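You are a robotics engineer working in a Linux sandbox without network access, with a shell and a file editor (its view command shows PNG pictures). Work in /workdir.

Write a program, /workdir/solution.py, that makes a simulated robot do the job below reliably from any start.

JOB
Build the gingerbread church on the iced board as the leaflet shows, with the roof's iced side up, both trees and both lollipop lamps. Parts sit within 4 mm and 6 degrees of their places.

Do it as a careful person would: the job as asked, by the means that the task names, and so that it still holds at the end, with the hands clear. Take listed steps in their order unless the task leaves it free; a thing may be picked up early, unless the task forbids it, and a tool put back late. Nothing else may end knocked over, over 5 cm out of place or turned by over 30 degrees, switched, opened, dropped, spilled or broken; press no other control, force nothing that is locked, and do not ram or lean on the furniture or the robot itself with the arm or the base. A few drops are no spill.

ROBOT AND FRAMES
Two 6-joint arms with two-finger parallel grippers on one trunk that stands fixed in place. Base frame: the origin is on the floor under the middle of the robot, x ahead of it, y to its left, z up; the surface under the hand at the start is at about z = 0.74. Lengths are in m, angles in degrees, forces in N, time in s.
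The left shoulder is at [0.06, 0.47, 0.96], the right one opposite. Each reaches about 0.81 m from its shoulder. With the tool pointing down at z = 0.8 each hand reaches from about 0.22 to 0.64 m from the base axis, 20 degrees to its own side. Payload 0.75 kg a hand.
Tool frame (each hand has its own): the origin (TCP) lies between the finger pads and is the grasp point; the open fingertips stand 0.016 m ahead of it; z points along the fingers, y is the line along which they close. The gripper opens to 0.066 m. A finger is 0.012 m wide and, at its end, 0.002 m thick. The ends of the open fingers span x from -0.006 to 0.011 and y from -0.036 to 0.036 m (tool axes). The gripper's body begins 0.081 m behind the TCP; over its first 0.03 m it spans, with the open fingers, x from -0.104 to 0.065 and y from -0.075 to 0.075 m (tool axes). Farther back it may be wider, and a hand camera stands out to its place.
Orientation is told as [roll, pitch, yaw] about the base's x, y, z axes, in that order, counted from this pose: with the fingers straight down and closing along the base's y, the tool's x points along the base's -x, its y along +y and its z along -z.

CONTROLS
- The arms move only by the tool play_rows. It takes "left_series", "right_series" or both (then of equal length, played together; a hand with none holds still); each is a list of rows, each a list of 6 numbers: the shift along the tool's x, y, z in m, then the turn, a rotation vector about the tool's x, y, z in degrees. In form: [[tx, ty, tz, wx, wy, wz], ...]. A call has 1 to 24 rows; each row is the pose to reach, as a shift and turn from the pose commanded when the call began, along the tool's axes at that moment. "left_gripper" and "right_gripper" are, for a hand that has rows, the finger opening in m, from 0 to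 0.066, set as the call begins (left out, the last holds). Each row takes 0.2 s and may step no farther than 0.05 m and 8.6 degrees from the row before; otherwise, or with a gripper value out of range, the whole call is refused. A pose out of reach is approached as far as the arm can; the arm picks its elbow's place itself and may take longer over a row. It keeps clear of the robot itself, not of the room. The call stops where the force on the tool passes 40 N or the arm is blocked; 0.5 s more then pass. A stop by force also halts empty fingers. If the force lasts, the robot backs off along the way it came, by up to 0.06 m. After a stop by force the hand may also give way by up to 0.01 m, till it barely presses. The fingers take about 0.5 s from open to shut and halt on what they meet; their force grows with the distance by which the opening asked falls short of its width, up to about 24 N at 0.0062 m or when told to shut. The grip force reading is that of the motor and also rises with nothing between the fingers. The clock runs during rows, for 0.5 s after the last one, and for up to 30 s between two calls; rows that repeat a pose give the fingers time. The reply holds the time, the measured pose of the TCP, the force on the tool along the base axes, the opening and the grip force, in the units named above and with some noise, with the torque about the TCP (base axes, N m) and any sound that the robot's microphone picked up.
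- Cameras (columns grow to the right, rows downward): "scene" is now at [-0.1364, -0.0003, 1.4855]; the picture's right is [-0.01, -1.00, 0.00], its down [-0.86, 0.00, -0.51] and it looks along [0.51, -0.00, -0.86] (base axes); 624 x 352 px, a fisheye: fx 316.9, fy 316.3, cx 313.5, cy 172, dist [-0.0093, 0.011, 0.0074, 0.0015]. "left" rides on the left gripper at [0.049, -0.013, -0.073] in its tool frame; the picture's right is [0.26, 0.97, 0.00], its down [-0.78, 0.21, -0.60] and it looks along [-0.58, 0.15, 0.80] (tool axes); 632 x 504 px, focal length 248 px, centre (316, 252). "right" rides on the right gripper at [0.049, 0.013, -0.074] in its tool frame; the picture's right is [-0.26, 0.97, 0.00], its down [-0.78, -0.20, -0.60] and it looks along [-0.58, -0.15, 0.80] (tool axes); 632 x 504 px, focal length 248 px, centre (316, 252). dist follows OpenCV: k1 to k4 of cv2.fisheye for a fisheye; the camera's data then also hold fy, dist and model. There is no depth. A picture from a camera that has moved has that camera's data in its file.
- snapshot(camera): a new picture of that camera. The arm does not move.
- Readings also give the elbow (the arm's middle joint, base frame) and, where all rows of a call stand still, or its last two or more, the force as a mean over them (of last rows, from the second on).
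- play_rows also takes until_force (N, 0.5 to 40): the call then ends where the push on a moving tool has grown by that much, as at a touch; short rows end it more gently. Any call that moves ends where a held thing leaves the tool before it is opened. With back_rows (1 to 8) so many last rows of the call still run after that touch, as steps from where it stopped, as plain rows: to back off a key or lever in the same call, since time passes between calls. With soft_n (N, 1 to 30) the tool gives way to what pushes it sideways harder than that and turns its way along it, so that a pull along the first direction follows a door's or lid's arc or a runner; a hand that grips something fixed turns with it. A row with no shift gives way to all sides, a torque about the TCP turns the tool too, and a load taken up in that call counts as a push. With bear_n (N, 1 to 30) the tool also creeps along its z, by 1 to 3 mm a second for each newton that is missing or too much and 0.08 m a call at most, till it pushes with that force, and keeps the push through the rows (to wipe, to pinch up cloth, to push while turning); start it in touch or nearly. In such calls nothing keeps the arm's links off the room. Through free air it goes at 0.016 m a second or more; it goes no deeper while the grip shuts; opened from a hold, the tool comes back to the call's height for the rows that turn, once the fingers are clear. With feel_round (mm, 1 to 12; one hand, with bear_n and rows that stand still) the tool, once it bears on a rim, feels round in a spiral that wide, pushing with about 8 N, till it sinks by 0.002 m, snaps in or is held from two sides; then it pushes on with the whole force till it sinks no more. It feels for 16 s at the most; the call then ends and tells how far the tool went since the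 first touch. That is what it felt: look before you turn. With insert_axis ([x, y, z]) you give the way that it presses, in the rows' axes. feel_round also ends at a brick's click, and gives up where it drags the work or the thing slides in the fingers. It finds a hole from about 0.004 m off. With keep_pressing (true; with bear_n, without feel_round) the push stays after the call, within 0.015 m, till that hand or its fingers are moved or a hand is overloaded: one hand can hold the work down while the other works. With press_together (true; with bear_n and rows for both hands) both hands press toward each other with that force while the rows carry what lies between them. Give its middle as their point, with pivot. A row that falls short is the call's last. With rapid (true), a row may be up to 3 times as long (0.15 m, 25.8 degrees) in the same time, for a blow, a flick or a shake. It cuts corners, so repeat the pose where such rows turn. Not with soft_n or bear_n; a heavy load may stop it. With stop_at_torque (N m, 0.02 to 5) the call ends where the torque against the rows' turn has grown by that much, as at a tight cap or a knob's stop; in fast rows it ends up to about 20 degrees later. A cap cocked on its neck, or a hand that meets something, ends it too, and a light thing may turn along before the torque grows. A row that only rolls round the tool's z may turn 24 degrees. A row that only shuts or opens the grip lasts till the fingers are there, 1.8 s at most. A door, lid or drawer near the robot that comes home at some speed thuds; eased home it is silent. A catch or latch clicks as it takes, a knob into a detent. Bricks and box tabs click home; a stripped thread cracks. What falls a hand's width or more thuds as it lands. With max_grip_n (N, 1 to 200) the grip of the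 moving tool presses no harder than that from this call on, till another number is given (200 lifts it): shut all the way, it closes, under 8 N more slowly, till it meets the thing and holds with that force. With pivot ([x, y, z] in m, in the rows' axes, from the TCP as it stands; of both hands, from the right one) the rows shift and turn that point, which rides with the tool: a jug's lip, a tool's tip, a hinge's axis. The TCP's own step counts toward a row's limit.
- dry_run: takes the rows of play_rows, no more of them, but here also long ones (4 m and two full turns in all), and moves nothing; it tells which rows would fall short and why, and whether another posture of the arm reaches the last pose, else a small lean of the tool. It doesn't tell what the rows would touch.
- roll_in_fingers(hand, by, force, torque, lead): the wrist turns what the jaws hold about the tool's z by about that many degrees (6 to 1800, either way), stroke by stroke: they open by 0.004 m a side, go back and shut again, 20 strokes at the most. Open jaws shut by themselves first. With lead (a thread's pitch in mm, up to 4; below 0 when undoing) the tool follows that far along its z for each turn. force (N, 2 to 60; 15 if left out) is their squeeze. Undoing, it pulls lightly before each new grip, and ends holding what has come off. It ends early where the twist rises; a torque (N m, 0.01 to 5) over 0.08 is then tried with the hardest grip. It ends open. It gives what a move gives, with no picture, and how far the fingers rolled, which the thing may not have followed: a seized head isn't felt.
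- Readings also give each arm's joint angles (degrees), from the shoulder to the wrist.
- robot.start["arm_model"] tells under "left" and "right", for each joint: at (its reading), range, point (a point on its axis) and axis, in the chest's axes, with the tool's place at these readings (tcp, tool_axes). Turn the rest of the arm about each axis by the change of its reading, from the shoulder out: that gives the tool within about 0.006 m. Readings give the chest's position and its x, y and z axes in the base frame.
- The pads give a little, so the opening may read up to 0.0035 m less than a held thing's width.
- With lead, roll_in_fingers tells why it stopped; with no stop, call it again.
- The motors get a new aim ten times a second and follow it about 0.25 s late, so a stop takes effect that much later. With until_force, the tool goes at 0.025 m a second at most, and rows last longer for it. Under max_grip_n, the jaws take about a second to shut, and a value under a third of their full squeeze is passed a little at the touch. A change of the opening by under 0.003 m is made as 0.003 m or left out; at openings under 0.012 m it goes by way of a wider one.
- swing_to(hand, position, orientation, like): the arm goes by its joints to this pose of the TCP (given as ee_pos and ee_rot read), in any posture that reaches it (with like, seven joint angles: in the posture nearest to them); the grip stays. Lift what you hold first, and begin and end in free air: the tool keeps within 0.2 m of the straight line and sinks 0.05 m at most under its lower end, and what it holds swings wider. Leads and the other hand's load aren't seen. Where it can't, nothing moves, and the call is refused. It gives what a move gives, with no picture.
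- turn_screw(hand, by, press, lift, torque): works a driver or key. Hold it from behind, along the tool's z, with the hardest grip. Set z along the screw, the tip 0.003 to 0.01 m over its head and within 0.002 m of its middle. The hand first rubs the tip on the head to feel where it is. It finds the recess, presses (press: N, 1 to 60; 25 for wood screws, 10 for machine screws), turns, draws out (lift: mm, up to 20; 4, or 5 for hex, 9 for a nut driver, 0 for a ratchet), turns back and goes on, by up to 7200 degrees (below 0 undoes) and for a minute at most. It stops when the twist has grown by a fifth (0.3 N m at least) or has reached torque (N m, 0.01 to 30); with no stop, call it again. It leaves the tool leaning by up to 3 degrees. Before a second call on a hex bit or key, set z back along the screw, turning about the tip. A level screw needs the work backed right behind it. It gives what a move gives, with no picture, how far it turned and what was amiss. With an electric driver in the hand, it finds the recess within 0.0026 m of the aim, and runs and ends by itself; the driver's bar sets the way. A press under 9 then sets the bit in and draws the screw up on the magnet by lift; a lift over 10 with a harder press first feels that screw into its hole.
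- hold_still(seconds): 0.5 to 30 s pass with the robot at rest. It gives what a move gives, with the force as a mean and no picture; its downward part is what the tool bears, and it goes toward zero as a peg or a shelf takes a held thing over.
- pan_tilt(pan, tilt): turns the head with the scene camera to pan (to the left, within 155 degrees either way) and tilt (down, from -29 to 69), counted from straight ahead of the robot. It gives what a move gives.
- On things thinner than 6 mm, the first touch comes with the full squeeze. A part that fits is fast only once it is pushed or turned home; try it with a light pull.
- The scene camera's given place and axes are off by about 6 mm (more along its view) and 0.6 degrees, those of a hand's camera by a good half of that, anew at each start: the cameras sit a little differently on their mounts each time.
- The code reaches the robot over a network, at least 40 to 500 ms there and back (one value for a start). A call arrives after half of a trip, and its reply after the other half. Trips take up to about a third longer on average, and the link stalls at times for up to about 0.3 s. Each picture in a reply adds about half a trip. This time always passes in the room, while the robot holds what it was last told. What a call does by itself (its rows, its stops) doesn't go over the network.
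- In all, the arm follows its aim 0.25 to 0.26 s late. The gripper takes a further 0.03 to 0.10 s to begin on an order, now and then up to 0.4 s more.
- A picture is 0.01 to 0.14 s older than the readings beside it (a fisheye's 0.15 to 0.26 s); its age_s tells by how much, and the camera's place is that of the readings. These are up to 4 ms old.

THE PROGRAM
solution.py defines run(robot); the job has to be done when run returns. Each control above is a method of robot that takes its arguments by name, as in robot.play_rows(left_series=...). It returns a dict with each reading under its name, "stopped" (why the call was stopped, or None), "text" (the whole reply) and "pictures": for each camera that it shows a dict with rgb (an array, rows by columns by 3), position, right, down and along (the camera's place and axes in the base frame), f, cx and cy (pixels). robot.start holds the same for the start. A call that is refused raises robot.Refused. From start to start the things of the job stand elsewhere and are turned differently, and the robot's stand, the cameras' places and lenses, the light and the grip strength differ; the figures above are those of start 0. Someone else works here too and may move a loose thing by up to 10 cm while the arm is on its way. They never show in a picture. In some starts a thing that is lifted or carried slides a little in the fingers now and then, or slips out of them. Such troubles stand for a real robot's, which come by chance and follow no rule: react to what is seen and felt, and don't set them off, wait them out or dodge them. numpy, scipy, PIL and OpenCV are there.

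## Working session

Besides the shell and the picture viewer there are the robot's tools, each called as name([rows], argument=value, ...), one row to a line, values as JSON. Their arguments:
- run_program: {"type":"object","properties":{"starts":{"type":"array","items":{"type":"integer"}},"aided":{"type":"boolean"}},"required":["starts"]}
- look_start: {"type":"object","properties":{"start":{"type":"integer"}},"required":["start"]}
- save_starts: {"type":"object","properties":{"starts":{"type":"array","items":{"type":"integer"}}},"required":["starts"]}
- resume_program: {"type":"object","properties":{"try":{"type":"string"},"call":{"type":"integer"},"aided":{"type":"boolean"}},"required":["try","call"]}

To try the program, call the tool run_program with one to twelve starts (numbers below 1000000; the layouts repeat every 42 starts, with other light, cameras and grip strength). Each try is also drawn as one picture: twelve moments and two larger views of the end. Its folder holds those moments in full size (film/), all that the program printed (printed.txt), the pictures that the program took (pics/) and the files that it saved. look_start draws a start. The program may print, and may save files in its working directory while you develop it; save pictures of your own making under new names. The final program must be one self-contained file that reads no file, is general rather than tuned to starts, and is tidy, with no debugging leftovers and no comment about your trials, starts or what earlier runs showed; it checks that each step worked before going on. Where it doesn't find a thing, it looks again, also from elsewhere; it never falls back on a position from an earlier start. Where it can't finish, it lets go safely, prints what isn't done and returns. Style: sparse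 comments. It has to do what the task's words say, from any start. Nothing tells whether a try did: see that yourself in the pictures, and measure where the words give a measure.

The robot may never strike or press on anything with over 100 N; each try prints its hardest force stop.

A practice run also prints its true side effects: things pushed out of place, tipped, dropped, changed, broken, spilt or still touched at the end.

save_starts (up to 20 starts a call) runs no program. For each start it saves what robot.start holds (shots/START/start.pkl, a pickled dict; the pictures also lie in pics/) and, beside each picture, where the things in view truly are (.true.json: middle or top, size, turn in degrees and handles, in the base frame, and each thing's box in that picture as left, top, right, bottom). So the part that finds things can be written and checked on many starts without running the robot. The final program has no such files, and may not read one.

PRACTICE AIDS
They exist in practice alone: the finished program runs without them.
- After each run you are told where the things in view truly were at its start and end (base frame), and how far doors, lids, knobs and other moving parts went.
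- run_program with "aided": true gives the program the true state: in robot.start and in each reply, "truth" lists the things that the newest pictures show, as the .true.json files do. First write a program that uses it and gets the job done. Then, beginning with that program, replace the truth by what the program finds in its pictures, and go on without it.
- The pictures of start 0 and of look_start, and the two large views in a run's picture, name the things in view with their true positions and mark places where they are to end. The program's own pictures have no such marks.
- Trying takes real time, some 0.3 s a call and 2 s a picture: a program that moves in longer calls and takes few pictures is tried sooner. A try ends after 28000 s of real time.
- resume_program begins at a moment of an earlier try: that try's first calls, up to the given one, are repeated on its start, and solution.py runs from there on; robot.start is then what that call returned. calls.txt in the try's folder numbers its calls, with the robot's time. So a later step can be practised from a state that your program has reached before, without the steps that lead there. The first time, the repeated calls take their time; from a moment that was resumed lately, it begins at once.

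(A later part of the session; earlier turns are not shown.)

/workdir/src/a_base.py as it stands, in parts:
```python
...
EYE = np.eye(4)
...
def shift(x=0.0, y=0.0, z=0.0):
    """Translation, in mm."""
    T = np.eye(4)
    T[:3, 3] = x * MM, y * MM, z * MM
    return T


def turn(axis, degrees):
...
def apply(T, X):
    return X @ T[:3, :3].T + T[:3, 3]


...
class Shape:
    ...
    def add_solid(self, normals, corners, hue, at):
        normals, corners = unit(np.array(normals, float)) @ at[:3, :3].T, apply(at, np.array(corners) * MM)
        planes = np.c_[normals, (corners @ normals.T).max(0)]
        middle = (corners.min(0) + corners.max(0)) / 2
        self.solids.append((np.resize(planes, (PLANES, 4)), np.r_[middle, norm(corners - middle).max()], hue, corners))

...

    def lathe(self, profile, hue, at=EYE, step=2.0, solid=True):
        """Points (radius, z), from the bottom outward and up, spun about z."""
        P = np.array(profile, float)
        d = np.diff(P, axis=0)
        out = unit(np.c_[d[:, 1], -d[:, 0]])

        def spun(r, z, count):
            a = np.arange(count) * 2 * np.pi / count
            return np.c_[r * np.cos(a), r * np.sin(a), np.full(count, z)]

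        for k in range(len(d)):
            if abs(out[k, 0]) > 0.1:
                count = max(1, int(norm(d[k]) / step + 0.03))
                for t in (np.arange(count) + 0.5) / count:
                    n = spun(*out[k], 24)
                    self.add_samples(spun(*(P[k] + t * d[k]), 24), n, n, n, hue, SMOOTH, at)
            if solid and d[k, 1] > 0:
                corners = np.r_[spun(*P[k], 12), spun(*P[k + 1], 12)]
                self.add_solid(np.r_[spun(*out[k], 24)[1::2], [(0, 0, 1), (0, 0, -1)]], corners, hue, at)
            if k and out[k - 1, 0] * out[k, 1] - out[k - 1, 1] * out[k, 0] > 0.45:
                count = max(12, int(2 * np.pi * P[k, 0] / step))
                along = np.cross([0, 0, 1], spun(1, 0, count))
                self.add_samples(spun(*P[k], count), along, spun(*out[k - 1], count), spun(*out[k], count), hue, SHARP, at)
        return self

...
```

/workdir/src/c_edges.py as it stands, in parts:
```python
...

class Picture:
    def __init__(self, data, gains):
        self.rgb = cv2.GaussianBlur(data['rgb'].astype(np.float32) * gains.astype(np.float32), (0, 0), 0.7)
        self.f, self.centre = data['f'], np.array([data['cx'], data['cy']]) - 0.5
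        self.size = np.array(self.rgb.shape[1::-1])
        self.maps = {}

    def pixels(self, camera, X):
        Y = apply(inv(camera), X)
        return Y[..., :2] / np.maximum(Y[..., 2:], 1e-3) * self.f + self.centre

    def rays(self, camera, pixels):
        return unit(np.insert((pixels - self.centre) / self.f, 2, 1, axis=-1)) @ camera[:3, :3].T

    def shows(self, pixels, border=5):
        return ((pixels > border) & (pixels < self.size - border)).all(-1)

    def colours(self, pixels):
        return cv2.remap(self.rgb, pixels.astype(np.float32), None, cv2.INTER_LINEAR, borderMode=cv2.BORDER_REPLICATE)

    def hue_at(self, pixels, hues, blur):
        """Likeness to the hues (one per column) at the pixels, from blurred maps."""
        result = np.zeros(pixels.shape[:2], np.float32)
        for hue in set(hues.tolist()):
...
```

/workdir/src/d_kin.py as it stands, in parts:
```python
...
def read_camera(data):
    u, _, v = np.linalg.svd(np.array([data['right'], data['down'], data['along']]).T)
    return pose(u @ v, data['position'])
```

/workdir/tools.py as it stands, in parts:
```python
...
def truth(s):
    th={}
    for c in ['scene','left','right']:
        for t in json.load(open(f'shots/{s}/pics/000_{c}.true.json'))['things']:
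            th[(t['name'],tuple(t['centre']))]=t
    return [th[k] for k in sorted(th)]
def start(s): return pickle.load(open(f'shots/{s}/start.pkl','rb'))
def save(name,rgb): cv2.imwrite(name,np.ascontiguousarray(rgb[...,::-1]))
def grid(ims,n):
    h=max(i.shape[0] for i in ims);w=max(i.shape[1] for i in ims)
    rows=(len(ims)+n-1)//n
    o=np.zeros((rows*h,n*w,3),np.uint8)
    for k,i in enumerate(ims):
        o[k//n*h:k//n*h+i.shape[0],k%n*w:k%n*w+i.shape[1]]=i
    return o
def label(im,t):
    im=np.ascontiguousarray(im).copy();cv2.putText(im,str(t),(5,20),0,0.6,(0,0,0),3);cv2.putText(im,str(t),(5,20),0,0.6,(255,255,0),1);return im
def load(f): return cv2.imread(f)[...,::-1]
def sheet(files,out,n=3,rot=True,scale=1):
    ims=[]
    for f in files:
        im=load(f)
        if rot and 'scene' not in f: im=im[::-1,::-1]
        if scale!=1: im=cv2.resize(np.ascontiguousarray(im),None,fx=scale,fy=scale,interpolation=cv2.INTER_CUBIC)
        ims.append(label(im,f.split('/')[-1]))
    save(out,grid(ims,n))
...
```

```bash
cd /workdir && cat tools.py explore_lib.py cal.py
```

```text
import json,pickle,numpy as np,cv2
def truth(s):
    th={}
    for c in ['scene','left','right']:
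        for t in json.load(open(f'shots/{s}/pics/000_{c}.true.json'))['things']:
            th[(t['name'],tuple(t['centre']))]=t
    return [th[k] for k in sorted(th)]
def start(s): return pickle.load(open(f'shots/{s}/start.pkl','rb'))
def save(name,rgb): cv2.imwrite(name,np.ascontiguousarray(rgb[...,::-1]))
def grid(ims,n):
    h=max(i.shape[0] for i in ims);w=max(i.shape[1] for i in ims)
    rows=(len(ims)+n-1)//n
    o=np.zeros((rows*h,n*w,3),np.uint8)
    for k,i in enumerate(ims):
        o[k//n*h:k//n*h+i.shape[0],k%n*w:k%n*w+i.shape[1]]=i
    return o
def label(im,t):
    im=np.ascontiguousarray(im).copy();cv2.putText(im,str(t),(5,20),0,0.6,(0,0,0),3);cv2.putText(im,str(t),(5,20),0,0.6,(255,255,0),1);return im
def load(f): return cv2.imread(f)[...,::-1]
def sheet(files,out,n=3,rot=True,scale=1):
    ims=[]
    for f in files:
        im=load(f)
        if rot and 'scene' not in f: im=im[::-1,::-1]
        if scale!=1: im=cv2.resize(np.ascontiguousarray(im),None,fx=scale,fy=scale,interpolation=cv2.INTER_CUBIC)
        ims.append(label(im,f.split('/')[-1]))
    save(out,grid(ims,n))
def log(run): return pickle.load(open(f'runs/{run}/log.pkl','rb'))
def snaps(run): return [(e[1],e[2],e[3]['pictures'][e[1]],e[3]) for e in log(run) if e[0]=='snap']
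def show(S,ids,out,n=3,scale=1):
    save(out,grid([label(cv2.resize(np.ascontiguousarray(S[i][2]['rgb'][::-1,::-1]),None,fx=scale,fy=scale,interpolation=cv2.INTER_CUBIC),f'{i} {S[i][1]}') for i in ids],n))
import numpy as np, cv2, pickle, time
from scipy.spatial.transform import Rotation as Rot
D=np.pi/180
R0=np.diag([-1.,1,-1])
def Rx(a): c,s=np.cos(a),np.sin(a); return np.array([[1,0,0],[0,c,-s],[0,s,c]])
def Ry(a): c,s=np.cos(a),np.sin(a); return np.array([[c,0,s],[0,1,0],[-s,0,c]])
def Rz(a): c,s=np.cos(a),np.sin(a); return np.array([[c,-s,0],[s,c,0],[0,0,1]])
def rpy(r,p,y): return Rz(y*D)@Ry(p*D)@Rx(r*D)@R0
def to_rpy(R): return Rot.from_matrix(R@R0).as_euler('xyz',degrees=True)
SH={'left':np.array([0.06,0.47,0.96]),'right':np.array([0.06,-0.47,0.96])}
SG={'left':np.array([-1,1,1,-1,1,-1]),'right':np.ones(6)}
LO=np.array([-175,-104,16,-175,-105,-175])*D;HI=np.array([175,70,178,175,126,175])*D
def fk(side,q):
    A=Rz(q[0]);B=A@Ry(q[1]+q[2]);R=B@Rz(q[3])@Ry(q[4])@Rz(q[5])
    return SH[side]+A@Ry(q[1])@[0.05955,0,0.3]+B[:,2]*0.3+R[:,2]*0.1997,R
def ik(side,p,R,flip=False):
    w=p-R[:,2]*0.1997-SH[side];az=np.arctan2(w[1],w[0]);r=np.hypot(w[0],w[1]);d=np.linalg.norm(w);a=np.hypot(.05955,.3);o=np.arctan2(.05955,.3)
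    c=(d*d-a*a-.09)/(2*a*.3)
    if abs(c)>1: return None
    e=np.arccos(c);q2=np.arctan2(r,w[2])-np.arctan2(.3*np.sin(e),a+.3*c)-o;q4=e+o
    M=(Rz(az)@Ry(q2+q4)).T@R;s=-1 if flip else 1
    q=np.array([az,q2,q4,np.arctan2(s*M[1,2],s*M[0,2]),s*np.arccos(np.clip(M[2,2],-1,1)),np.arctan2(s*M[2,1],-s*M[2,0])])
    return q if (q>LO).all() and (q<HI).all() else None
LOG=[]
class Arm:
    def __init__(s,robot,side):
        s.robot=robot;s.side=side
        s.last=robot.start
        s.p,s.R=s.meas()
    def meas(s):
        return np.array(s.last[s.side+'_ee_pos']),rpy(*s.last[s.side+'_ee_rot'])
    def play(s,poses,grip=None,**kw):
        for k in range(0,len(poses),24):
            ch=poses[k:k+24]
            rows=[list(map(float,np.r_[s.R.T@(p-s.p),Rot.from_matrix(s.R.T@R).as_rotvec(degrees=True)])) for p,R in ch]
            a={s.side+'_series':rows}
            if grip is not None: a[s.side+'_gripper']=grip
            s.last=s.robot.play_rows(**a,**kw)
            s.p,s.R=ch[-1]
            LOG.append(('move',s.side,ch,{k:v for k,v in s.last.items() if k!='pictures'}))
            if s.last['stopped'] or 'out of reach' in s.last['text']:
                print('STOP',s.last['stopped'],[l for l in s.last['text'].split('\n') if 'reach' in l]);s.p,s.R=s.meas();break
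        return s.last
    def move(s,p,R=None,step=0.04,ang=8,hold=0,**kw):
        p=np.array(p,float);R=s.R if R is None else R
        d=p-s.p; w=Rot.from_matrix(s.R.T@R).as_rotvec()
        n=max(1,int(np.ceil(max(np.linalg.norm(d)/step,np.linalg.norm(w)/D/ang))))
        return s.play([(s.p+d*min(1,i/n),s.R@Rot.from_rotvec(w*min(1,i/n)).as_matrix()) for i in range(1,n+1+hold)],**kw)
    def jmove(s,p,R,hold=1,**kw):
        q1=ik(s.side,np.array(p,float),R);q0=ik(s.side,s.p,s.R)
        if q1 is None: print('unreachable',p,to_rpy(R));return None
        n=1
        while True:
            P=[fk(s.side,q0+(q1-q0)*i/n) for i in range(n+1)]
            if all(np.linalg.norm(a[0]-b[0])<0.045 and Rot.from_matrix(a[1].T@b[1]).magnitude()<8.2*D for a,b in zip(P,P[1:])): break
            n+=1
        return s.play(P[1:]+P[-1:]*hold,**kw)
    def snap(s,tag=''):
        r=s.robot.snapshot(camera=s.side)
        LOG.append(('snap',s.side,tag,r));return r
def dump(): pickle.dump(LOG,open('log.pkl','wb'))
def view(side,T,az,el,dist,beta=14):
    """camera at dist from T, looking along azimuth az, el below the horizon"""
    R=rpy(0,-(90-el-beta),az);v=Rz(az*D)@[np.cos(el*D),0,-np.sin(el*D)]
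    return np.array(T)-v*dist-R@[0.049,-0.0125 if side=='left' else 0.0125,-0.074],R
def goto(A,p,R,zs=0.97):
    if ik(A.side,p,R) is None: print('unreachable',p.round(3),to_rpy(R).round());return False
    up=lambda p,R:next(np.r_[p[:2],z] for z in np.linspace(max(zs,p[2]),p[2],8) if ik(A.side,np.r_[p[:2],z],R) is not None)
    if A.p[2]<zs: A.move(up(A.p,A.R))
    A.jmove(up(p,R),R,hold=0);A.move(p,hold=3);return True
import sys,pickle,time
for f in ('a_base','b_shapes','c_edges','d_kin','e_world'): exec(compile(open(f'/workdir/src/{f}.py').read(),f,'exec'))
from tools import snaps,save,grid,label,log,start
np.set_printoptions(suppress=True,linewidth=200,precision=2)
def draw(pic,found,scale=1):
    im=cv2.resize(np.clip(pic.rgb,0,255).astype(np.uint8),None,fx=scale,fy=scale,interpolation=cv2.INTER_CUBIC)
    for o in found.values():
        for p,ww in zip(o.pixels,o.weight): cv2.circle(im,tuple((((p+.5)*scale-.5)*16).round().astype(int)),6*scale,(0,255,255) if ww>.4 else (255,0,255),-1,cv2.LINE_AA,4)
    return im[::-1,::-1]
def setup():
    W=World();st=start(35);A={}
    for s in SIDES:
        j=Joints(W,s);t=Body(W,'tool',j,EYE,spread(.06,.35));m=inv(read_tool(st,s))@read_camera(st['pictures'][s]);c=Body(W,'camera',t,m,spread(.6,4));A[s]=(j,t,c,m)
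    b=Body(W,'board',None,shift(409,140,748)@turn('z',-90),level(1,2))
    return W,A,b
def feed(W,A,bodies,S,ims=None):
    for side,tag,data,r in S:
        j,t,c,m=A[side];j.q=inverse(side,read_camera(data)@inv(m))[0];W.fade(t,0,spread(.06,.35))
        pic=Picture(data,np.ones(3));t0=time.time();g=W.coarse_step(pic,c,bodies[0]);t1=time.time();f=W.update(pic,c,bodies,guess=g)
        print(side,'fit %.2f %d'%(bodies[0].fit,bodies[0].seen),j.local/DEG,logm(inv(m)@c.local)/spread(1,1),logm(t.local)/spread(1,1),'%.2f %.2f'%(t1-t0,time.time()-t1))
        if ims is not None: ims.append(draw(pic,f))
if __name__=='__main__':
    W,A,b=setup();ims=[]
    S=snaps('014_start35')[:8];S2=snaps('006_start35');feed(W,A,[b],S+S2[:12]+[S2[i] for i in (43,44,38,35)],ims);print(b.pose)
    save('tmp/a.png',grid(ims[:8],4))
```

View /workdir/start0/pics/000_scene.png

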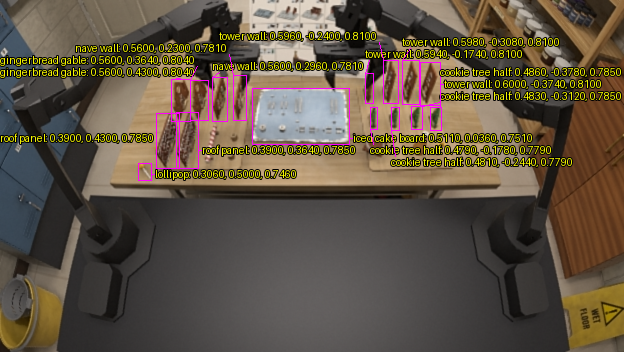

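```bash
cd /workdir && ls runs runs/005_start40/pics runs/006_start35 shots/0 shots/0/pics && python3 -c "
from tools import *
for t in truth(0): print(t)
s=start(0);print(s.keys());print({k:v for k,v in s['pictures']['scene'].items() if k!='rgb'})
print(s['text'])
"
```

```text
runs:
002_start1
005_start40
006_start35
007_start35
008_start35
009_start3
010_start3
011_start4
012_start7
013_start7
014_start35

runs/005_start40/pics:
000_left.json
000_left.png
000_right.json
000_right.png
000_scene.json
000_scene.png
003_left.json
003_left.png
006_left.json
006_left.png
008_left.json
008_left.png
010_left.json
010_left.png
013_left.json
013_left.png
015_left.json
015_left.png
017_left.json
017_left.png
021_left.json
021_left.png
023_left.json
023_left.png
025_left.json
025_left.png
028_left.json
028_left.png
030_left.json
030_left.png
032_left.json
032_left.png
035_left.json
035_left.png
038_right.json
038_right.png
041_right.json
041_right.png
043_right.json
043_right.png
045_right.json
045_right.png
048_right.json
048_right.png

runs/006_start35:
calls.txt
film
film.png
log.pkl
pics
printed.txt
solution.py

shots/0:
pics
start.pkl

shots/0/pics:
000_left.json
000_left.png
000_left.true.json
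000_right.json
000_right.png
000_right.true.json
000_scene.json
000_scene.png
000_scene.true.json
{'name': 'cookie tree half', 'centre': [0.479, -0.178, 0.779], 'size': [0.052, 0.006, 0.062], 'yaw': 2.0, 'tilt': 0, 'foot_top_z': [0.748, 0.81], 'box': [253, 198, 268, 238]}
{'name': 'cookie tree half', 'centre': [0.481, -0.244, 0.779], 'size': [0.052, 0.006, 0.062], 'yaw': 2.0, 'tilt': 0, 'foot_top_z': [0.748, 0.81], 'box': [209, 204, 224, 230]}
{'name': 'cookie tree half', 'centre': [0.483, -0.312, 0.785], 'size': [0.052, 0.006, 0.074], 'yaw': 2.0, 'tilt': 0, 'foot_top_z': [0.748, 0.822], 'box': [163, 210, 192, 251]}
{'name': 'cookie tree half', 'centre': [0.486, -0.378, 0.785], 'size': [0.052, 0.006, 0.074], 'yaw': 2.0, 'tilt': 0, 'foot_top_z': [0.748, 0.822], 'box': [121, 216, 156, 256]}
{'name': 'gingerbread gable', 'centre': [0.56, 0.364, 0.804], 'size': [0.126, 0.006, 0.112], 'yaw': 0.0, 'tilt': 0, 'foot_top_z': [0.748, 0.86]}
{'name': 'gingerbread gable', 'centre': [0.56, 0.43, 0.804], 'size': [0.126, 0.006, 0.112], 'yaw': 0.0, 'tilt': 0, 'foot_top_z': [0.748, 0.86]}
{'name': 'iced cake board', 'centre': [0.511, 0.036, 0.751], 'size': [0.28, 0.215, 0.023], 'yaw': -91.0, 'tilt': 0, 'foot_top_z': [0.74, 0.763], 'box': [303, 137, 505, 270]}
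{'name': 'lollipop', 'centre': [0.306, 0.5, 0.746], 'size': [0.018, 0.018, 0.069], 'yaw': 135.0, 'tilt': 83, 'foot_top_z': [0.731, 0.762]}
{'name': 'nave wall', 'centre': [0.56, 0.23, 0.781], 'size': [0.14, 0.006, 0.066], 'yaw': 0.0, 'tilt': 0, 'foot_top_z': [0.748, 0.814]}
{'name': 'nave wall', 'centre': [0.56, 0.296, 0.781], 'size': [0.14, 0.006, 0.066], 'yaw': 0.0, 'tilt': 0, 'foot_top_z': [0.748, 0.814]}
{'name': 'roof panel', 'centre': [0.39, 0.364, 0.785], 'size': [0.146, 0.006, 0.074], 'yaw': 0.0, 'tilt': 0, 'foot_top_z': [0.748, 0.822], 'box': [626, 153, 632, 164]}
{'name': 'roof panel', 'centre': [0.39, 0.43, 0.785], 'size': [0.146, 0.006, 0.074], 'yaw': 0.0, 'tilt': 0, 'foot_top_z': [0.748, 0.822]}
{'name': 'tower wall', 'centre': [0.594, -0.174, 0.81], 'size': [0.068, 0.006, 0.125], 'yaw': 2.0, 'tilt': 0, 'foot_top_z': [0.748, 0.873], 'box': [263, 251, 285, 332]}
{'name': 'tower wall', 'centre': [0.596, -0.24, 0.81], 'size': [0.068, 0.006, 0.125], 'yaw': 2.0, 'tilt': 0, 'foot_top_z': [0.748, 0.873], 'box': [230, 259, 253, 336]}
{'name': 'tower wall', 'centre': [0.598, -0.308, 0.81], 'size': [0.068, 0.006, 0.125], 'yaw': 2.0, 'tilt': 0, 'foot_top_z': [0.748, 0.873], 'box': [176, 285, 199, 320]}
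{'name': 'tower wall', 'centre': [0.6, -0.374, 0.81], 'size': [0.068, 0.006, 0.125], 'yaw': 2.0, 'tilt': 0, 'foot_top_z': [0.748, 0.873], 'box': [150, 303, 182, 344]}
dict_keys(['stopped', 'text', 'clock', 'left_ee_pos', 'left_ee_rot', 'left_ft_force', 'left_torque', 'left_opening', 'left_gripper_force', 'left_joint angles', 'left_elbow', 'right_ee_pos', 'right_ee_rot', 'right_ft_force', 'right_torque', 'right_opening', 'right_gripper_force', 'right_joint angles', 'right_elbow', 'chest position', 'chest axes', 'head pan, tilt', 'pictures', 'arm_model'])
{'position': array([-1.3640e-01, -3.0000e-04,  1.4855e+00]), 'right': array([-0.0053, -1.    ,  0.    ]), 'down': array([-0.8586,  0.0046, -0.5126]), 'along': array([ 0.5126, -0.0027, -0.8586]), 'f': 316.9, 'cx': 313.5, 'cy': 172.0, 'fy': 316.3, 'dist': array([-0.0093,  0.011 ,  0.0074,  0.0015]), 'model': 'fisheye', 'age_s': 0.19}
clock: 0.0
left_ee_pos: [0.3715, 0.1914, 1.0072]
left_ee_rot: [0.8, 0.9, -0.2]
left_ft_force: [-0.2, -0.3, 0.4]
left_torque: [0.0, 0.0, -0.03]
left_opening: 0.0661
left_gripper_force: 0.2
left_joint angles: [41.8, 12.7, 0.0, 83.6, 0.0, 85.0, 41.6]
left_elbow: [0.1519, 0.3869, 1.24]
right_ee_pos: [0.3429, -0.0823, 1.0373]
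right_ee_rot: [-1.0, 0.8, 0.0]
right_ft_force: [0.8, -0.4, -0.5]
right_torque: [0.01, -0.02, -0.01]
right_opening: 0.0661
right_gripper_force: 0.0
right_joint angles: [53.9, 26.4, 0.0, 57.0, 0.1, 98.0, 53.8]
right_elbow: [0.17, -0.3191, 1.2021]
chest position: [-0.0, 0.0001, 0.96]
chest axes: [[1.0, -0.0002, 0.0], [0.0002, 1.0, 0.0], [0.0, 0.0, 1.0]]
head pan, tilt: [-0.3, 59.2]
```

```bash
cd /workdir && python3 -c "
from tools import *
import glob
f=sorted(glob.glob('runs/005_start40/pics/*_left.png'))+sorted(glob.glob('runs/005_start40/pics/*_right.png'))
sheet(f,'tmp/a.png',n=5,scale=0.5)
"
```

```text
(no output)
```

View /workdir/tmp/a.png

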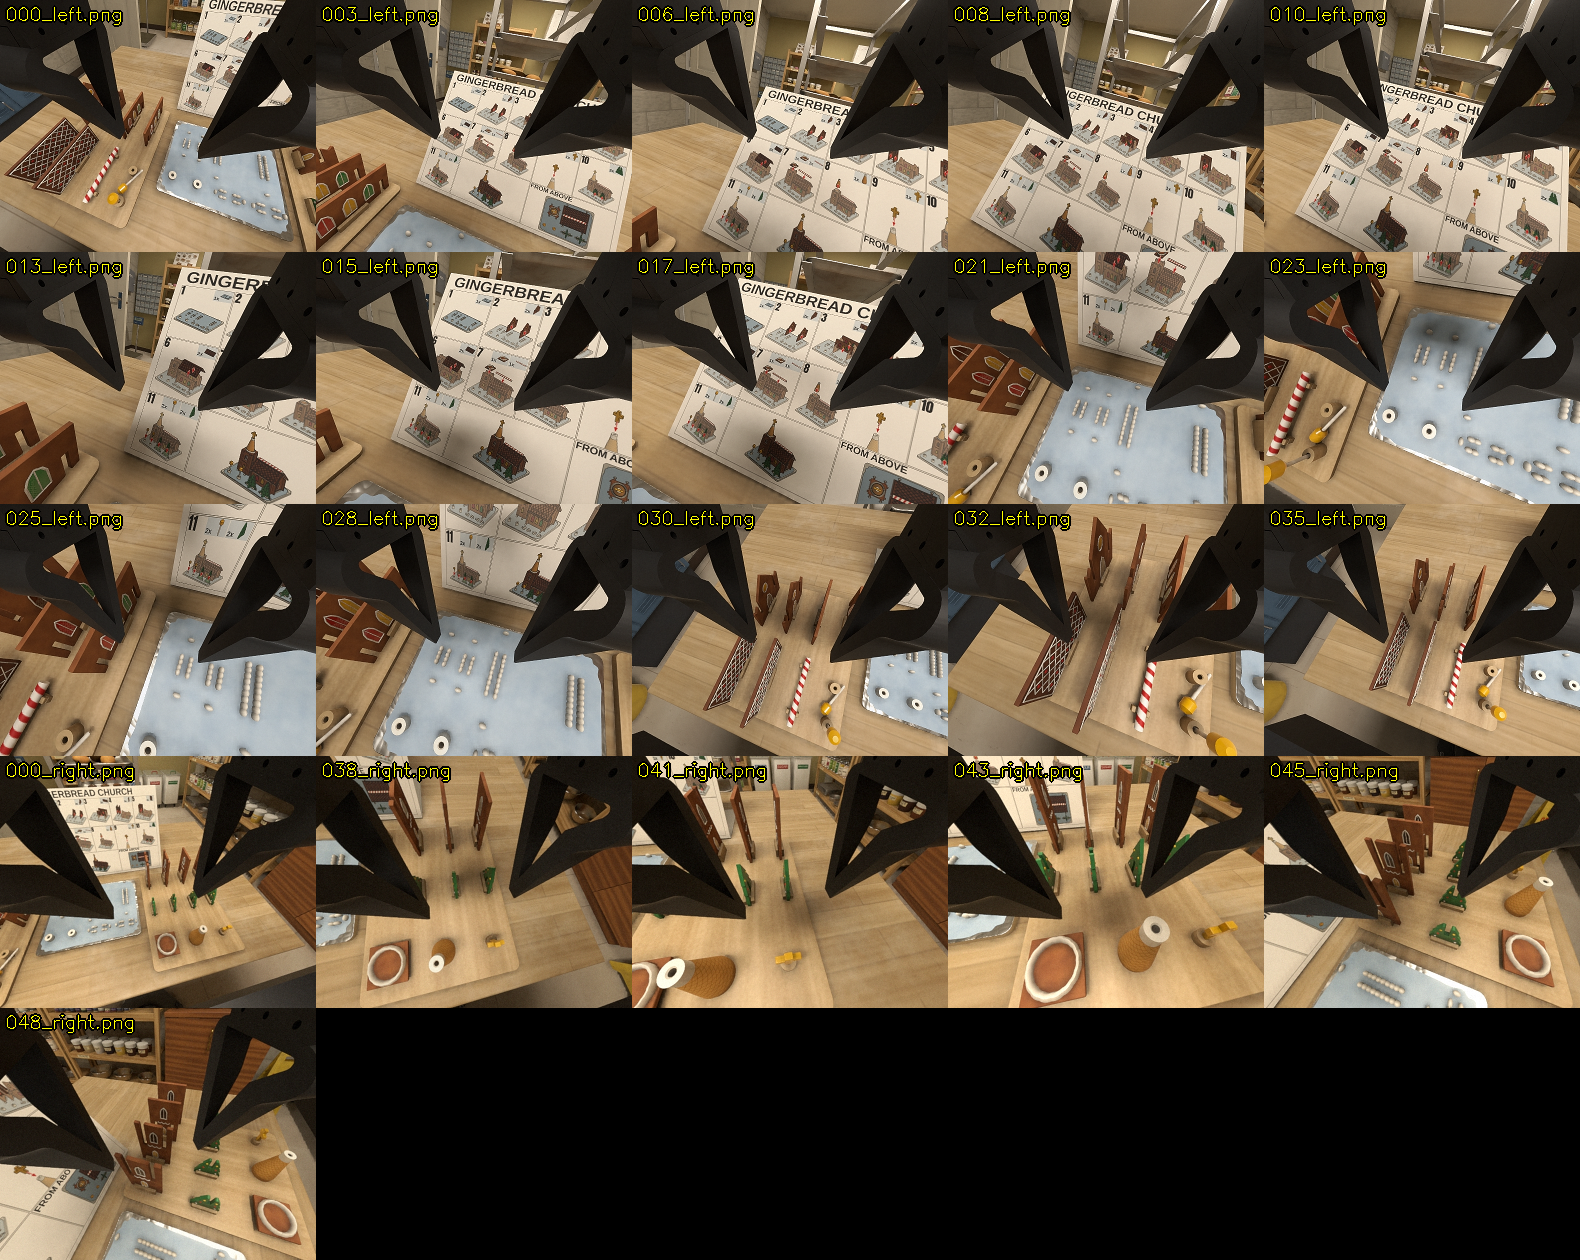

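```bash
cd /workdir && python3 -c "
from tools import *
def crop(f,x0,y0,x1,y1,s):
    im=load('runs/005_start40/pics/'+f)[::-1,::-1]
    return cv2.resize(np.ascontiguousarray(im[y0:y1,x0:x1]),None,fx=s,fy=s,interpolation=cv2.INTER_CUBIC)
save('tmp/a.png',grid([crop('013_left.png',420,340,600,490,4),crop('017_left.png',440,250,632,504,3),crop('038_right.png',90,0,220,130,5),crop('015_left.png',310,310,460,460,4)],2))
"
```

```text
(no output)
```

View /workdir/tmp/a.png

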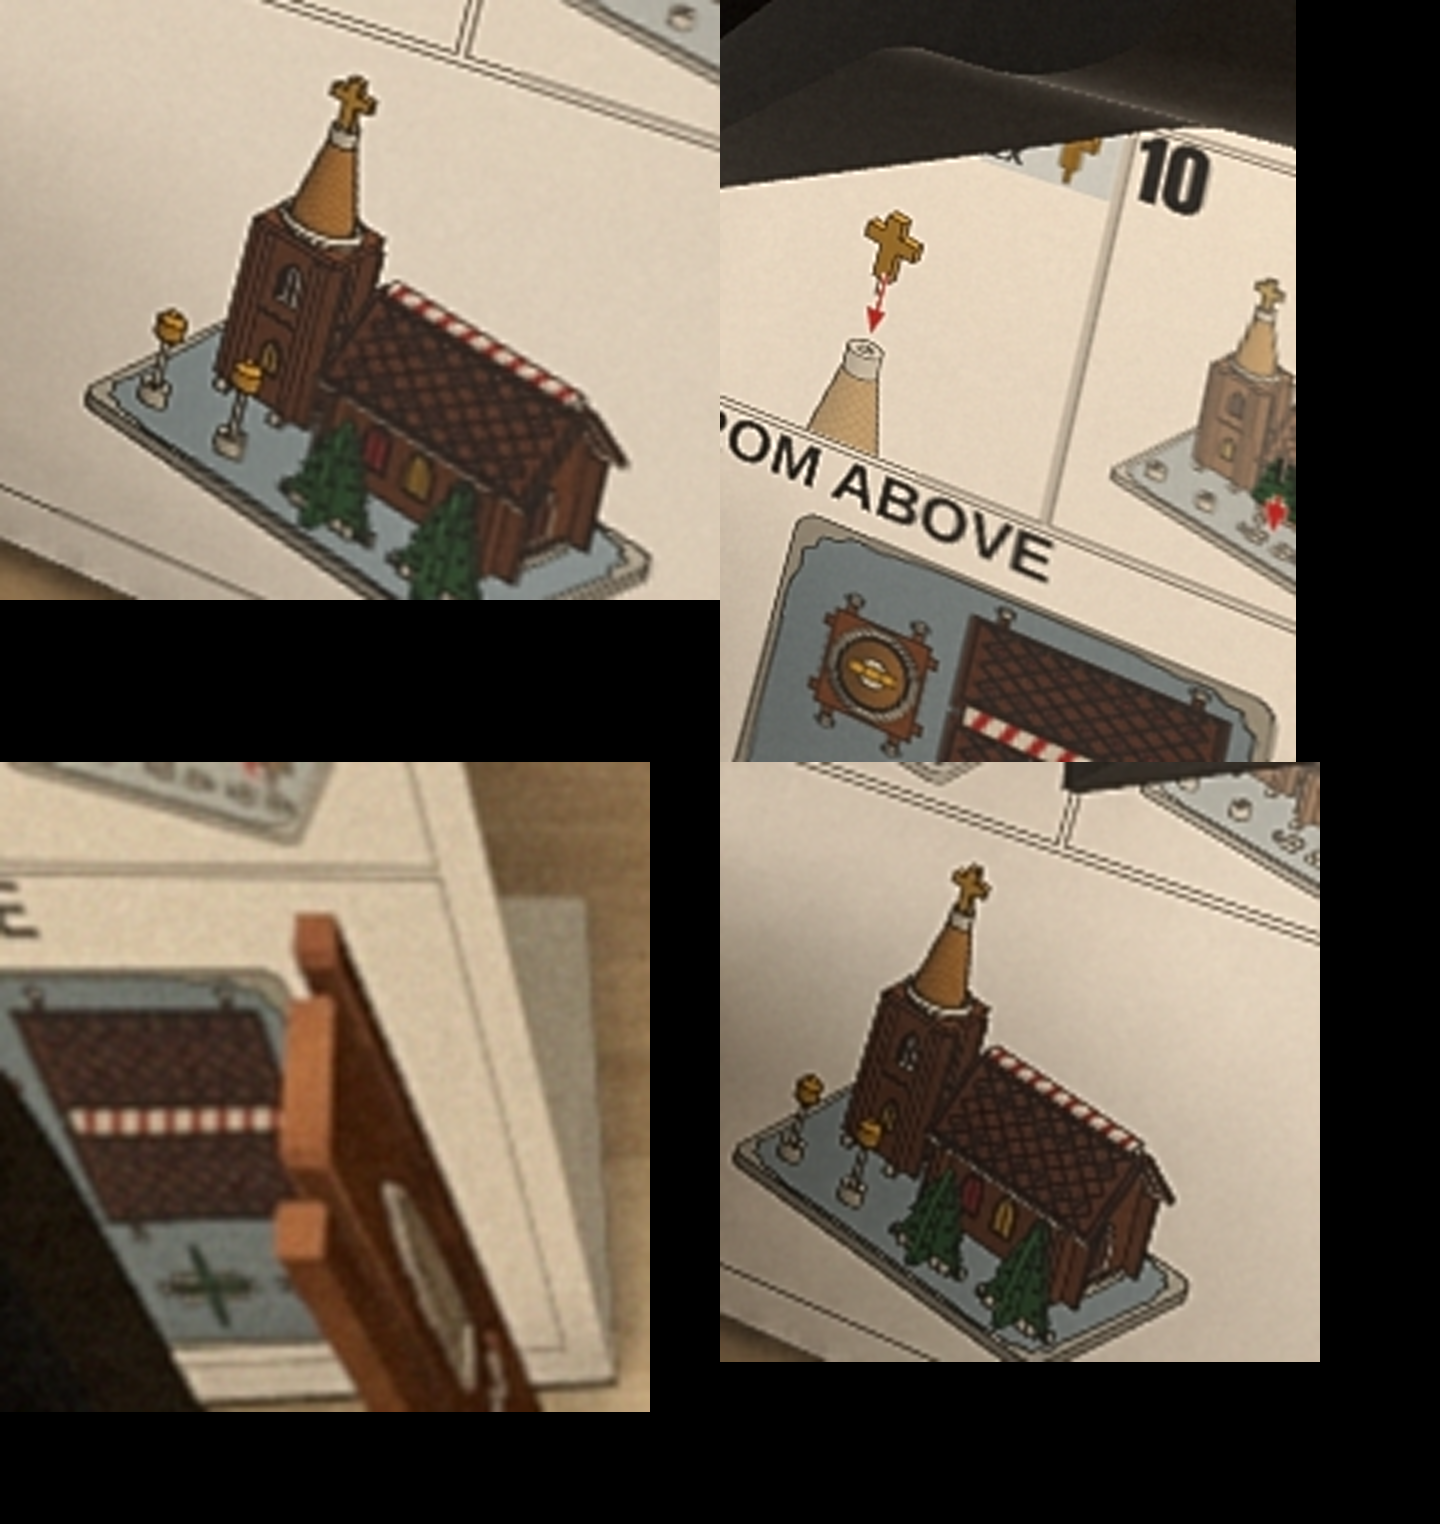

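```bash
cd /workdir
python3 -c "
from tools import *
import collections
c=collections.Counter()
for s in range(42):
    for t in truth(s): c[t['name']]+=1
print(c)
save('tmp/a.png',grid([label(start(s)['pictures']['scene']['rgb'][:230,60:570],s) for s in (1,2,3,5,7,11,18,19,20,27,28,41)],3))
"
```

```text
Counter({'cookie tree half': 168, 'tower wall': 168, 'gingerbread gable': 84, 'nave wall': 84, 'roof panel': 84, 'iced cake board': 42, 'lollipop': 42})
```

View /workdir/tmp/a.png

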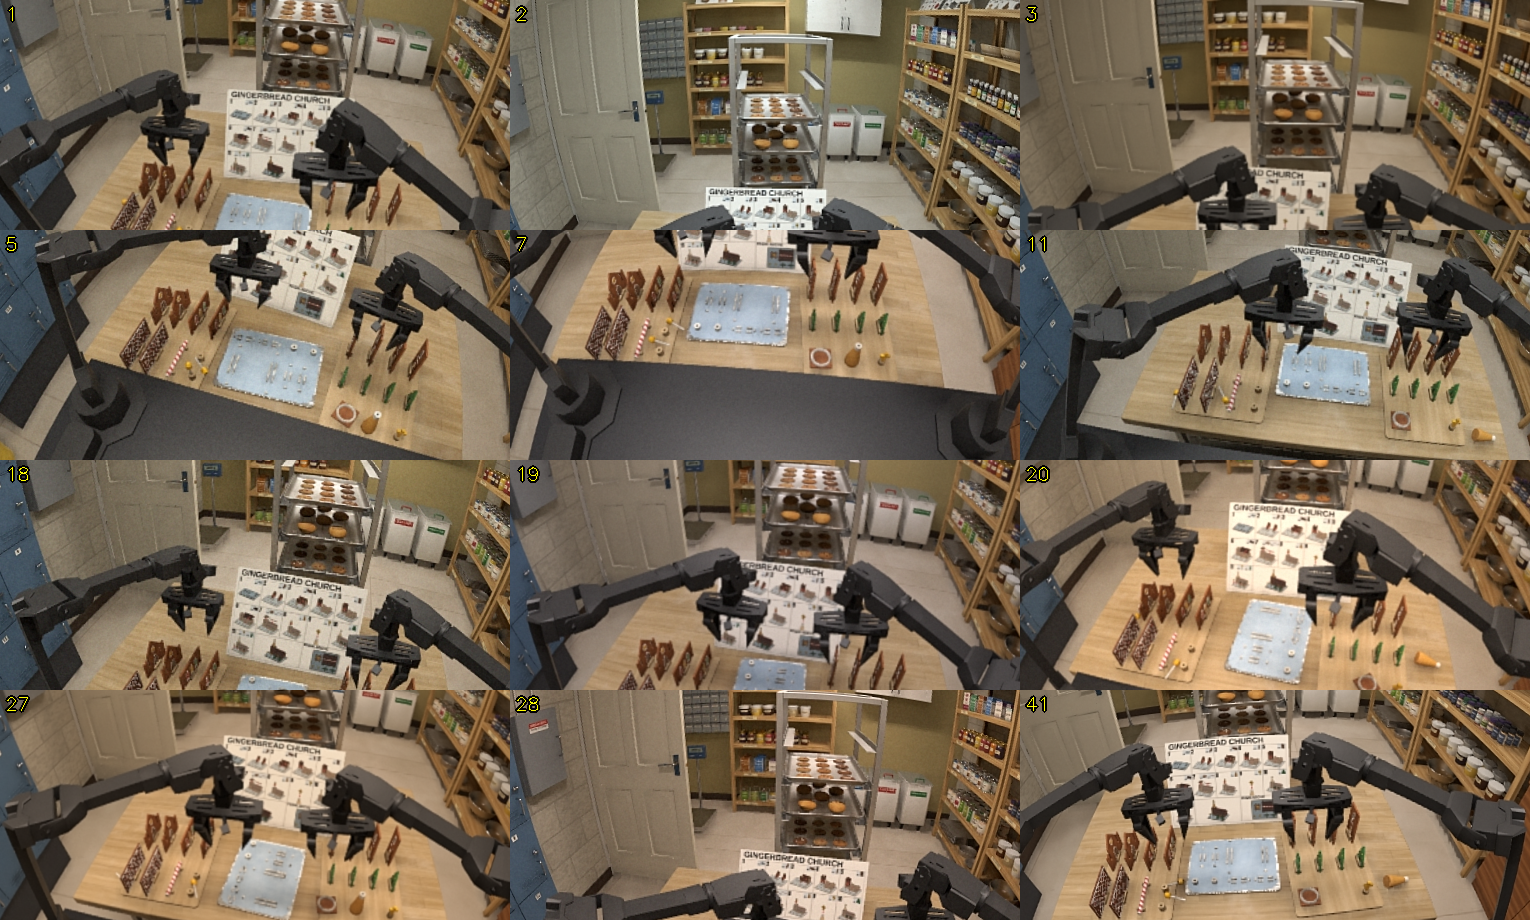

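```bash
cd /workdir && cat > dev.py <<'E'
import sys,pickle,time,glob,os
os.environ['OMP_NUM_THREADS']='1'
for f in sorted(glob.glob('/workdir/src/*.py')): exec(compile(open(f).read(),f,'exec'))
from tools import snaps,save,grid,label,log,start,truth,load
np.set_printoptions(suppress=True,linewidth=200,precision=2)
def draw(pic,found,scale=1,flip=True):
    im=cv2.resize(np.clip(pic.rgb,0,255).astype(np.uint8),None,fx=scale,fy=scale,interpolation=cv2.INTER_CUBIC)
    for o in found.values():
        for p,ww in zip(o.pixels,getattr(o,'weight',np.ones(len(o.pixels)))): cv2.circle(im,tuple((((p+.5)*scale-.5)*16).round().astype(int)),int(6*scale),(0,255,255) if ww>.4 else (255,0,255),-1,cv2.LINE_AA,4)
    return np.ascontiguousarray(im[::-1,::-1]) if flip else im
def true_layout(s):
    t=truth(s);g=lambda n:[x for x in t if x['name']==n]
    nv=sorted(g('nave wall'),key=lambda x:x['centre'][1])[0];tw=sorted(g('tower wall'),key=lambda x:-x['centre'][1]);b=g('iced cake board')[0]
    d=np.array(tw[0]['centre'])-tw[3]['centre'];yaw=np.arctan2(-d[0],d[1])/DEG
    P=lambda c,y:shift(c[0]*1e3,c[1]*1e3,748)@turn('z',y)
    return {'left tray':P(nv['centre'],nv['yaw']),'right tray':P(tw[0]['centre'],yaw),'board':P(b['centre'],b['yaw'])}
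E
python3 - <<'E'
import re
p='/workdir/src/c_edges.py';s=open(p).read()
s=s.replace('''class Picture:
    def __init__(self, data, gains):
        self.rgb = cv2.GaussianBlur(data['rgb'].astype(np.float32) * gains.astype(np.float32), (0, 0), 0.7)
        self.f, self.centre = data['f'], np.array([data['cx'], data['cy']]) - 0.5
        self.size = np.array(self.rgb.shape[1::-1])
        self.maps = {}
''','''class Picture:
    """A colour-balanced pinhole picture; a fisheye's is straightened."""

    def __init__(self, data, gains):
        rgb = data['rgb'].astype(np.float32) * gains.astype(np.float32)
        self.f, self.centre = data['f'], np.array([data['cx'], data['cy']]) - 0.5
        if data.get('model') == 'fisheye':
            lens = np.array([[self.f, 0, self.centre[0]], [0, data['fy'], self.centre[1]], [0, 0, 1]])
            self.f, self.centre = 380.0, np.array([480.0, 240.0])
            flat = np.array([[self.f, 0, self.centre[0]], [0, self.f, self.centre[1]], [0, 0, 1]])
            maps = cv2.fisheye.initUndistortRectifyMap(lens, np.array(data['dist']), np.eye(3), flat, (960, 480), cv2.CV_32F)
            rgb = cv2.remap(rgb, *maps, cv2.INTER_LINEAR)
        self.rgb = cv2.GaussianBlur(rgb, (0, 0), 0.7)
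        self.size = np.array(self.rgb.shape[1::-1])
        self.maps = {}
''')
open(p,'w').write(s)
E
cat > t1.py <<'E'
from dev import *
ims=[]
for s in (1,11,18,20,27,41,5,19,40):
    d=start(s)['pictures']['scene'];pic=Picture(d,np.ones(3));cam=read_camera(d);L=true_layout(s)
    im=pic.rgb.astype(np.uint8).copy()
    T=L['left tray']@shift(120,-245,-8)@turn('y',20)
    X=apply(T,np.array([[0,-210,0],[0,210,0],[0,210,297],[0,-210,297]])*MM)
    cv2.polylines(im,[pic.pixels(cam,X).round().astype(np.int32)],True,(255,0,0),1)
    for k in L:
        for p in pic.pixels(cam,apply(L[k],SHAPES[k].points[::3])): cv2.circle(im,tuple(p.round().astype(int)),0,(0,255,255),-1)
    c=pic.pixels(cam,X.mean(0)).astype(int);y0=max(0,c[1]-90);x0=c[0]-250
    ims.append(label(im[y0:y0+280,x0:x0+500],s));print(s,L['left tray'][:2,3],L['right tray'][:2,3],L['board'][:2,3])
save('tmp/a.png',grid(ims,3))
E
python3 t1.py
```

```text
1 [0.51 0.33] [ 0.55 -0.07] [0.44 0.12]
11 [0.56 0.13] [ 0.59 -0.27] [ 0.52 -0.06]
18 [0.46 0.33] [ 0.49 -0.07] [0.39 0.13]
20 [0.51 0.33] [ 0.55 -0.07] [0.45 0.11]
27 [0.56 0.28] [ 0.59 -0.13] [0.46 0.08]
41 [0.56 0.28] [ 0.59 -0.11] [0.51 0.08]
5 [0.46 0.33] [ 0.48 -0.07] [0.36 0.14]
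19 [0.46 0.33] [ 0.51 -0.06] [0.42 0.12]
40 [0.51 0.28] [ 0.53 -0.11] [0.46 0.08]
```

View /workdir/tmp/a.png

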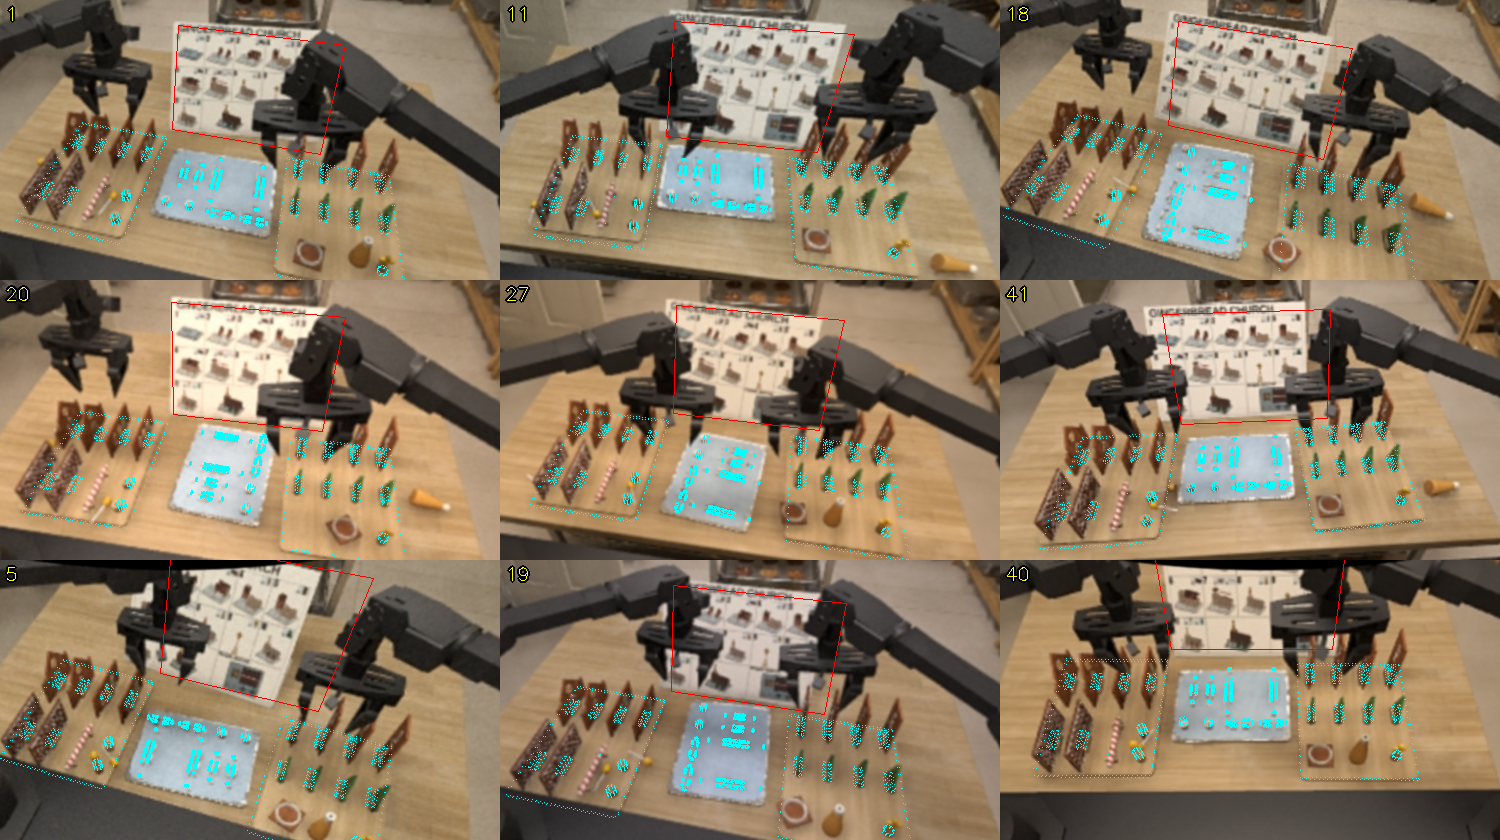

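```bash
cd /workdir && python3 - <<'E'
p='/workdir/src/a_base.py';s=open(p).read()
s=s.replace('''    def lathe(self, profile''','''    def taper(self, sections, hue, at=EYE):
        """Solids between rectangles (z, x0, x1, y0, y1), without edge samples."""
        for a, b in zip(sections, sections[1:]):
            dz, dx0, dx1, dy0, dy1 = np.subtract(b, a) / (b[0] - a[0])
            normals = [(-1, 0, dx0), (1, 0, -dx1), (0, -1, dy0), (0, 1, -dy1), (0, 0, 1), (0, 0, -1)]
            self.add_solid(normals, [(x, y, s[0]) for s in (a, b) for x in s[1:3] for y in s[3:]], hue, at)
        return self

    def lathe(self, profile''')
open(p,'w').write(s)
E
cat > t1.py <<'E'
from dev import *
views,own=pickle.load(open('tmp/grip.pkl','rb'))
print(type(views[0]),[type(x) for x in views[0]],[getattr(x,'shape',None) for x in views[0]])
print([type(x) for x in own[0]] if isinstance(own,list) else own.keys())
E
python3 t1.py; sed -n 1,40p carve.py
```

```text
<class 'tuple'> [<class 'dict'>, <class 'numpy.ndarray'>] [None, (4, 4)]
[<class 'dict'>, <class 'numpy.ndarray'>, <class 'float'>]
from cal import *
import io,contextlib
W,A,b=setup();S=snaps('014_start35');S2=snaps('006_start35')
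with contextlib.redirect_stdout(io.StringIO()): feed(W,A,[b],S[:8]+S2[:12]+[S2[i] for i in (43,44,38,35)]+S[28:30])
views=[];own=[];last={}
for e in log('014_start35'):
    if e[0]=='move': last[e[1]]=e[3]
    elif e[2] in('turn','finger'):
        d=e[3]['pictures'][e[1]];j,t,c,m=A[e[1]];j.q=inverse(e[1],read_camera(d)@inv(m))[0];t.local=EYE
        if e[2]=='turn':
            jl=A['left'][0];jl.q=inverse('left',read_tool(last['left'],'left'))[0];views.append((d,inv(jl.pose)@c.pose))
        else: own.append((d,c.local,last['left']['left_opening']))
for e in log('006_start35'):
    if e[0]=='move': last[e[1]]=e[3]
    elif e[1]=='right' and 'fing' in e[2]: own.append((e[3]['pictures']['right'],A['right'][2].local,last['right']['right_opening']))
pickle.dump((views,own),open('tmp/grip.pkl','wb'));print([o[2] for o in own])
ax=[np.arange(-140,90,2.),np.arange(-110,111,2.),np.arange(-260,26,2.)];G=np.stack(np.meshgrid(*ax,indexing='ij'),-1).astype('f')*MM
X=G.reshape(-1,3);cnt=np.zeros(len(X),int);seen=np.zeros(len(X),int)
for d,C in views+[own[0][:2]]*2:
    pic=Picture(d,np.ones(3));rgb=pic.rgb;light=(rgb.max(2)>105)|(np.ptp(rgb,axis=2)>24)
    p=pic.pixels(C,X).round().astype(int);ok=pic.shows(p,1)&(apply(inv(C),X)[:,2]>.02);cnt[ok]+=light[p[ok,1],p[ok,0]];seen+=ok
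V=((cnt<2)&(seen>5)).reshape(G.shape[:3]);np.save('tmp/V.npy',V)
ims=[]
for a,(u,v) in ((0,(1,2)),(1,(0,2))):
    im=cv2.resize((255-np.minimum(V.sum(a)*8+V.any(a)*60,255)).astype(np.uint8),None,fx=7,fy=7,interpolation=0);im=np.dstack([im]*3)
    for z in range(-260,21,20):
        x=int((z-ax[2][0]+1)*3.5);cv2.line(im,(x,0),(x,999),(255,0,0),1);cv2.putText(im,str(z),(x,12),0,.45,(0,0,255))
    for w in range(-140,111,20):
        y=int((w-ax[u][0]+1)*3.5);cv2.line(im,(0,y),(1200,y),(255,0,0),1);cv2.putText(im,'xy'[u]+str(w),(0,y),0,.45,(0,0,255))
    ims.append(im)
save('tmp/a.png',grid(ims,2))
```

```bash
cd /workdir && cat >> src/b_shapes.py <<'E'


# ---------------------------------------------------------------- the gripper (mm, tool axes)

FINGER = [(-76, -20, 20, 5, 29), (-52, -28, 31, 5, 29), (-40, -25, 22, 3, 27), (0, -8, 12, 0, 9), (15.7, -1.5, 8.5, 0, 2.6)]
PALM = [[(-112, -23, 23, -77, 77), (-73, -23, 23, -77, 77)],
        [(-96, 30, 66, -17, 17), (-76, 30, 66, -17, 17)],
        [(-128, -122, -20, -62, 62), (-86, -100, -20, -62, 62)],
        [(-205, -34, 34, -34, 34), (-112, -62, 42, -38, 38)]]
E
cat > t1.py <<'E'
from dev import *
views,own=pickle.load(open('tmp/grip.pkl','rb'))
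def wire(im,pic,C,secs,col,f=lambda X:X):
    R=[f(np.array([(s[1],s[3],s[0]),(s[2],s[3],s[0]),(s[2],s[4],s[0]),(s[1],s[4],s[0])],float))*MM for s in secs]
    P=[pic.pixels(C,r).round().astype(np.int32) for r in R]
    cv2.polylines(im,P,True,col,1)
    for a,b in zip(P,P[1:]):
        for p,q in zip(a,b): cv2.line(im,tuple(map(int,p)),tuple(map(int,q)),col,1)
ims=[]
for d,C in views[0:20:2][:8]:
    pic=Picture(d,np.ones(3));im=(255*(pic.rgb/255)**0.6).astype(np.uint8)
    for e in (1,-1): wire(im,pic,C,FINGER,(0,255,255),lambda X:(X+[0,33,0])*[1,e,1])
    for p in PALM: wire(im,pic,C,p,(255,0,0))
    ims.append(im[::-1,::-1][:400,100:520])
save('tmp/a.png',grid(ims,4))
E
python3 t1.py
```

```text
(no output)
```

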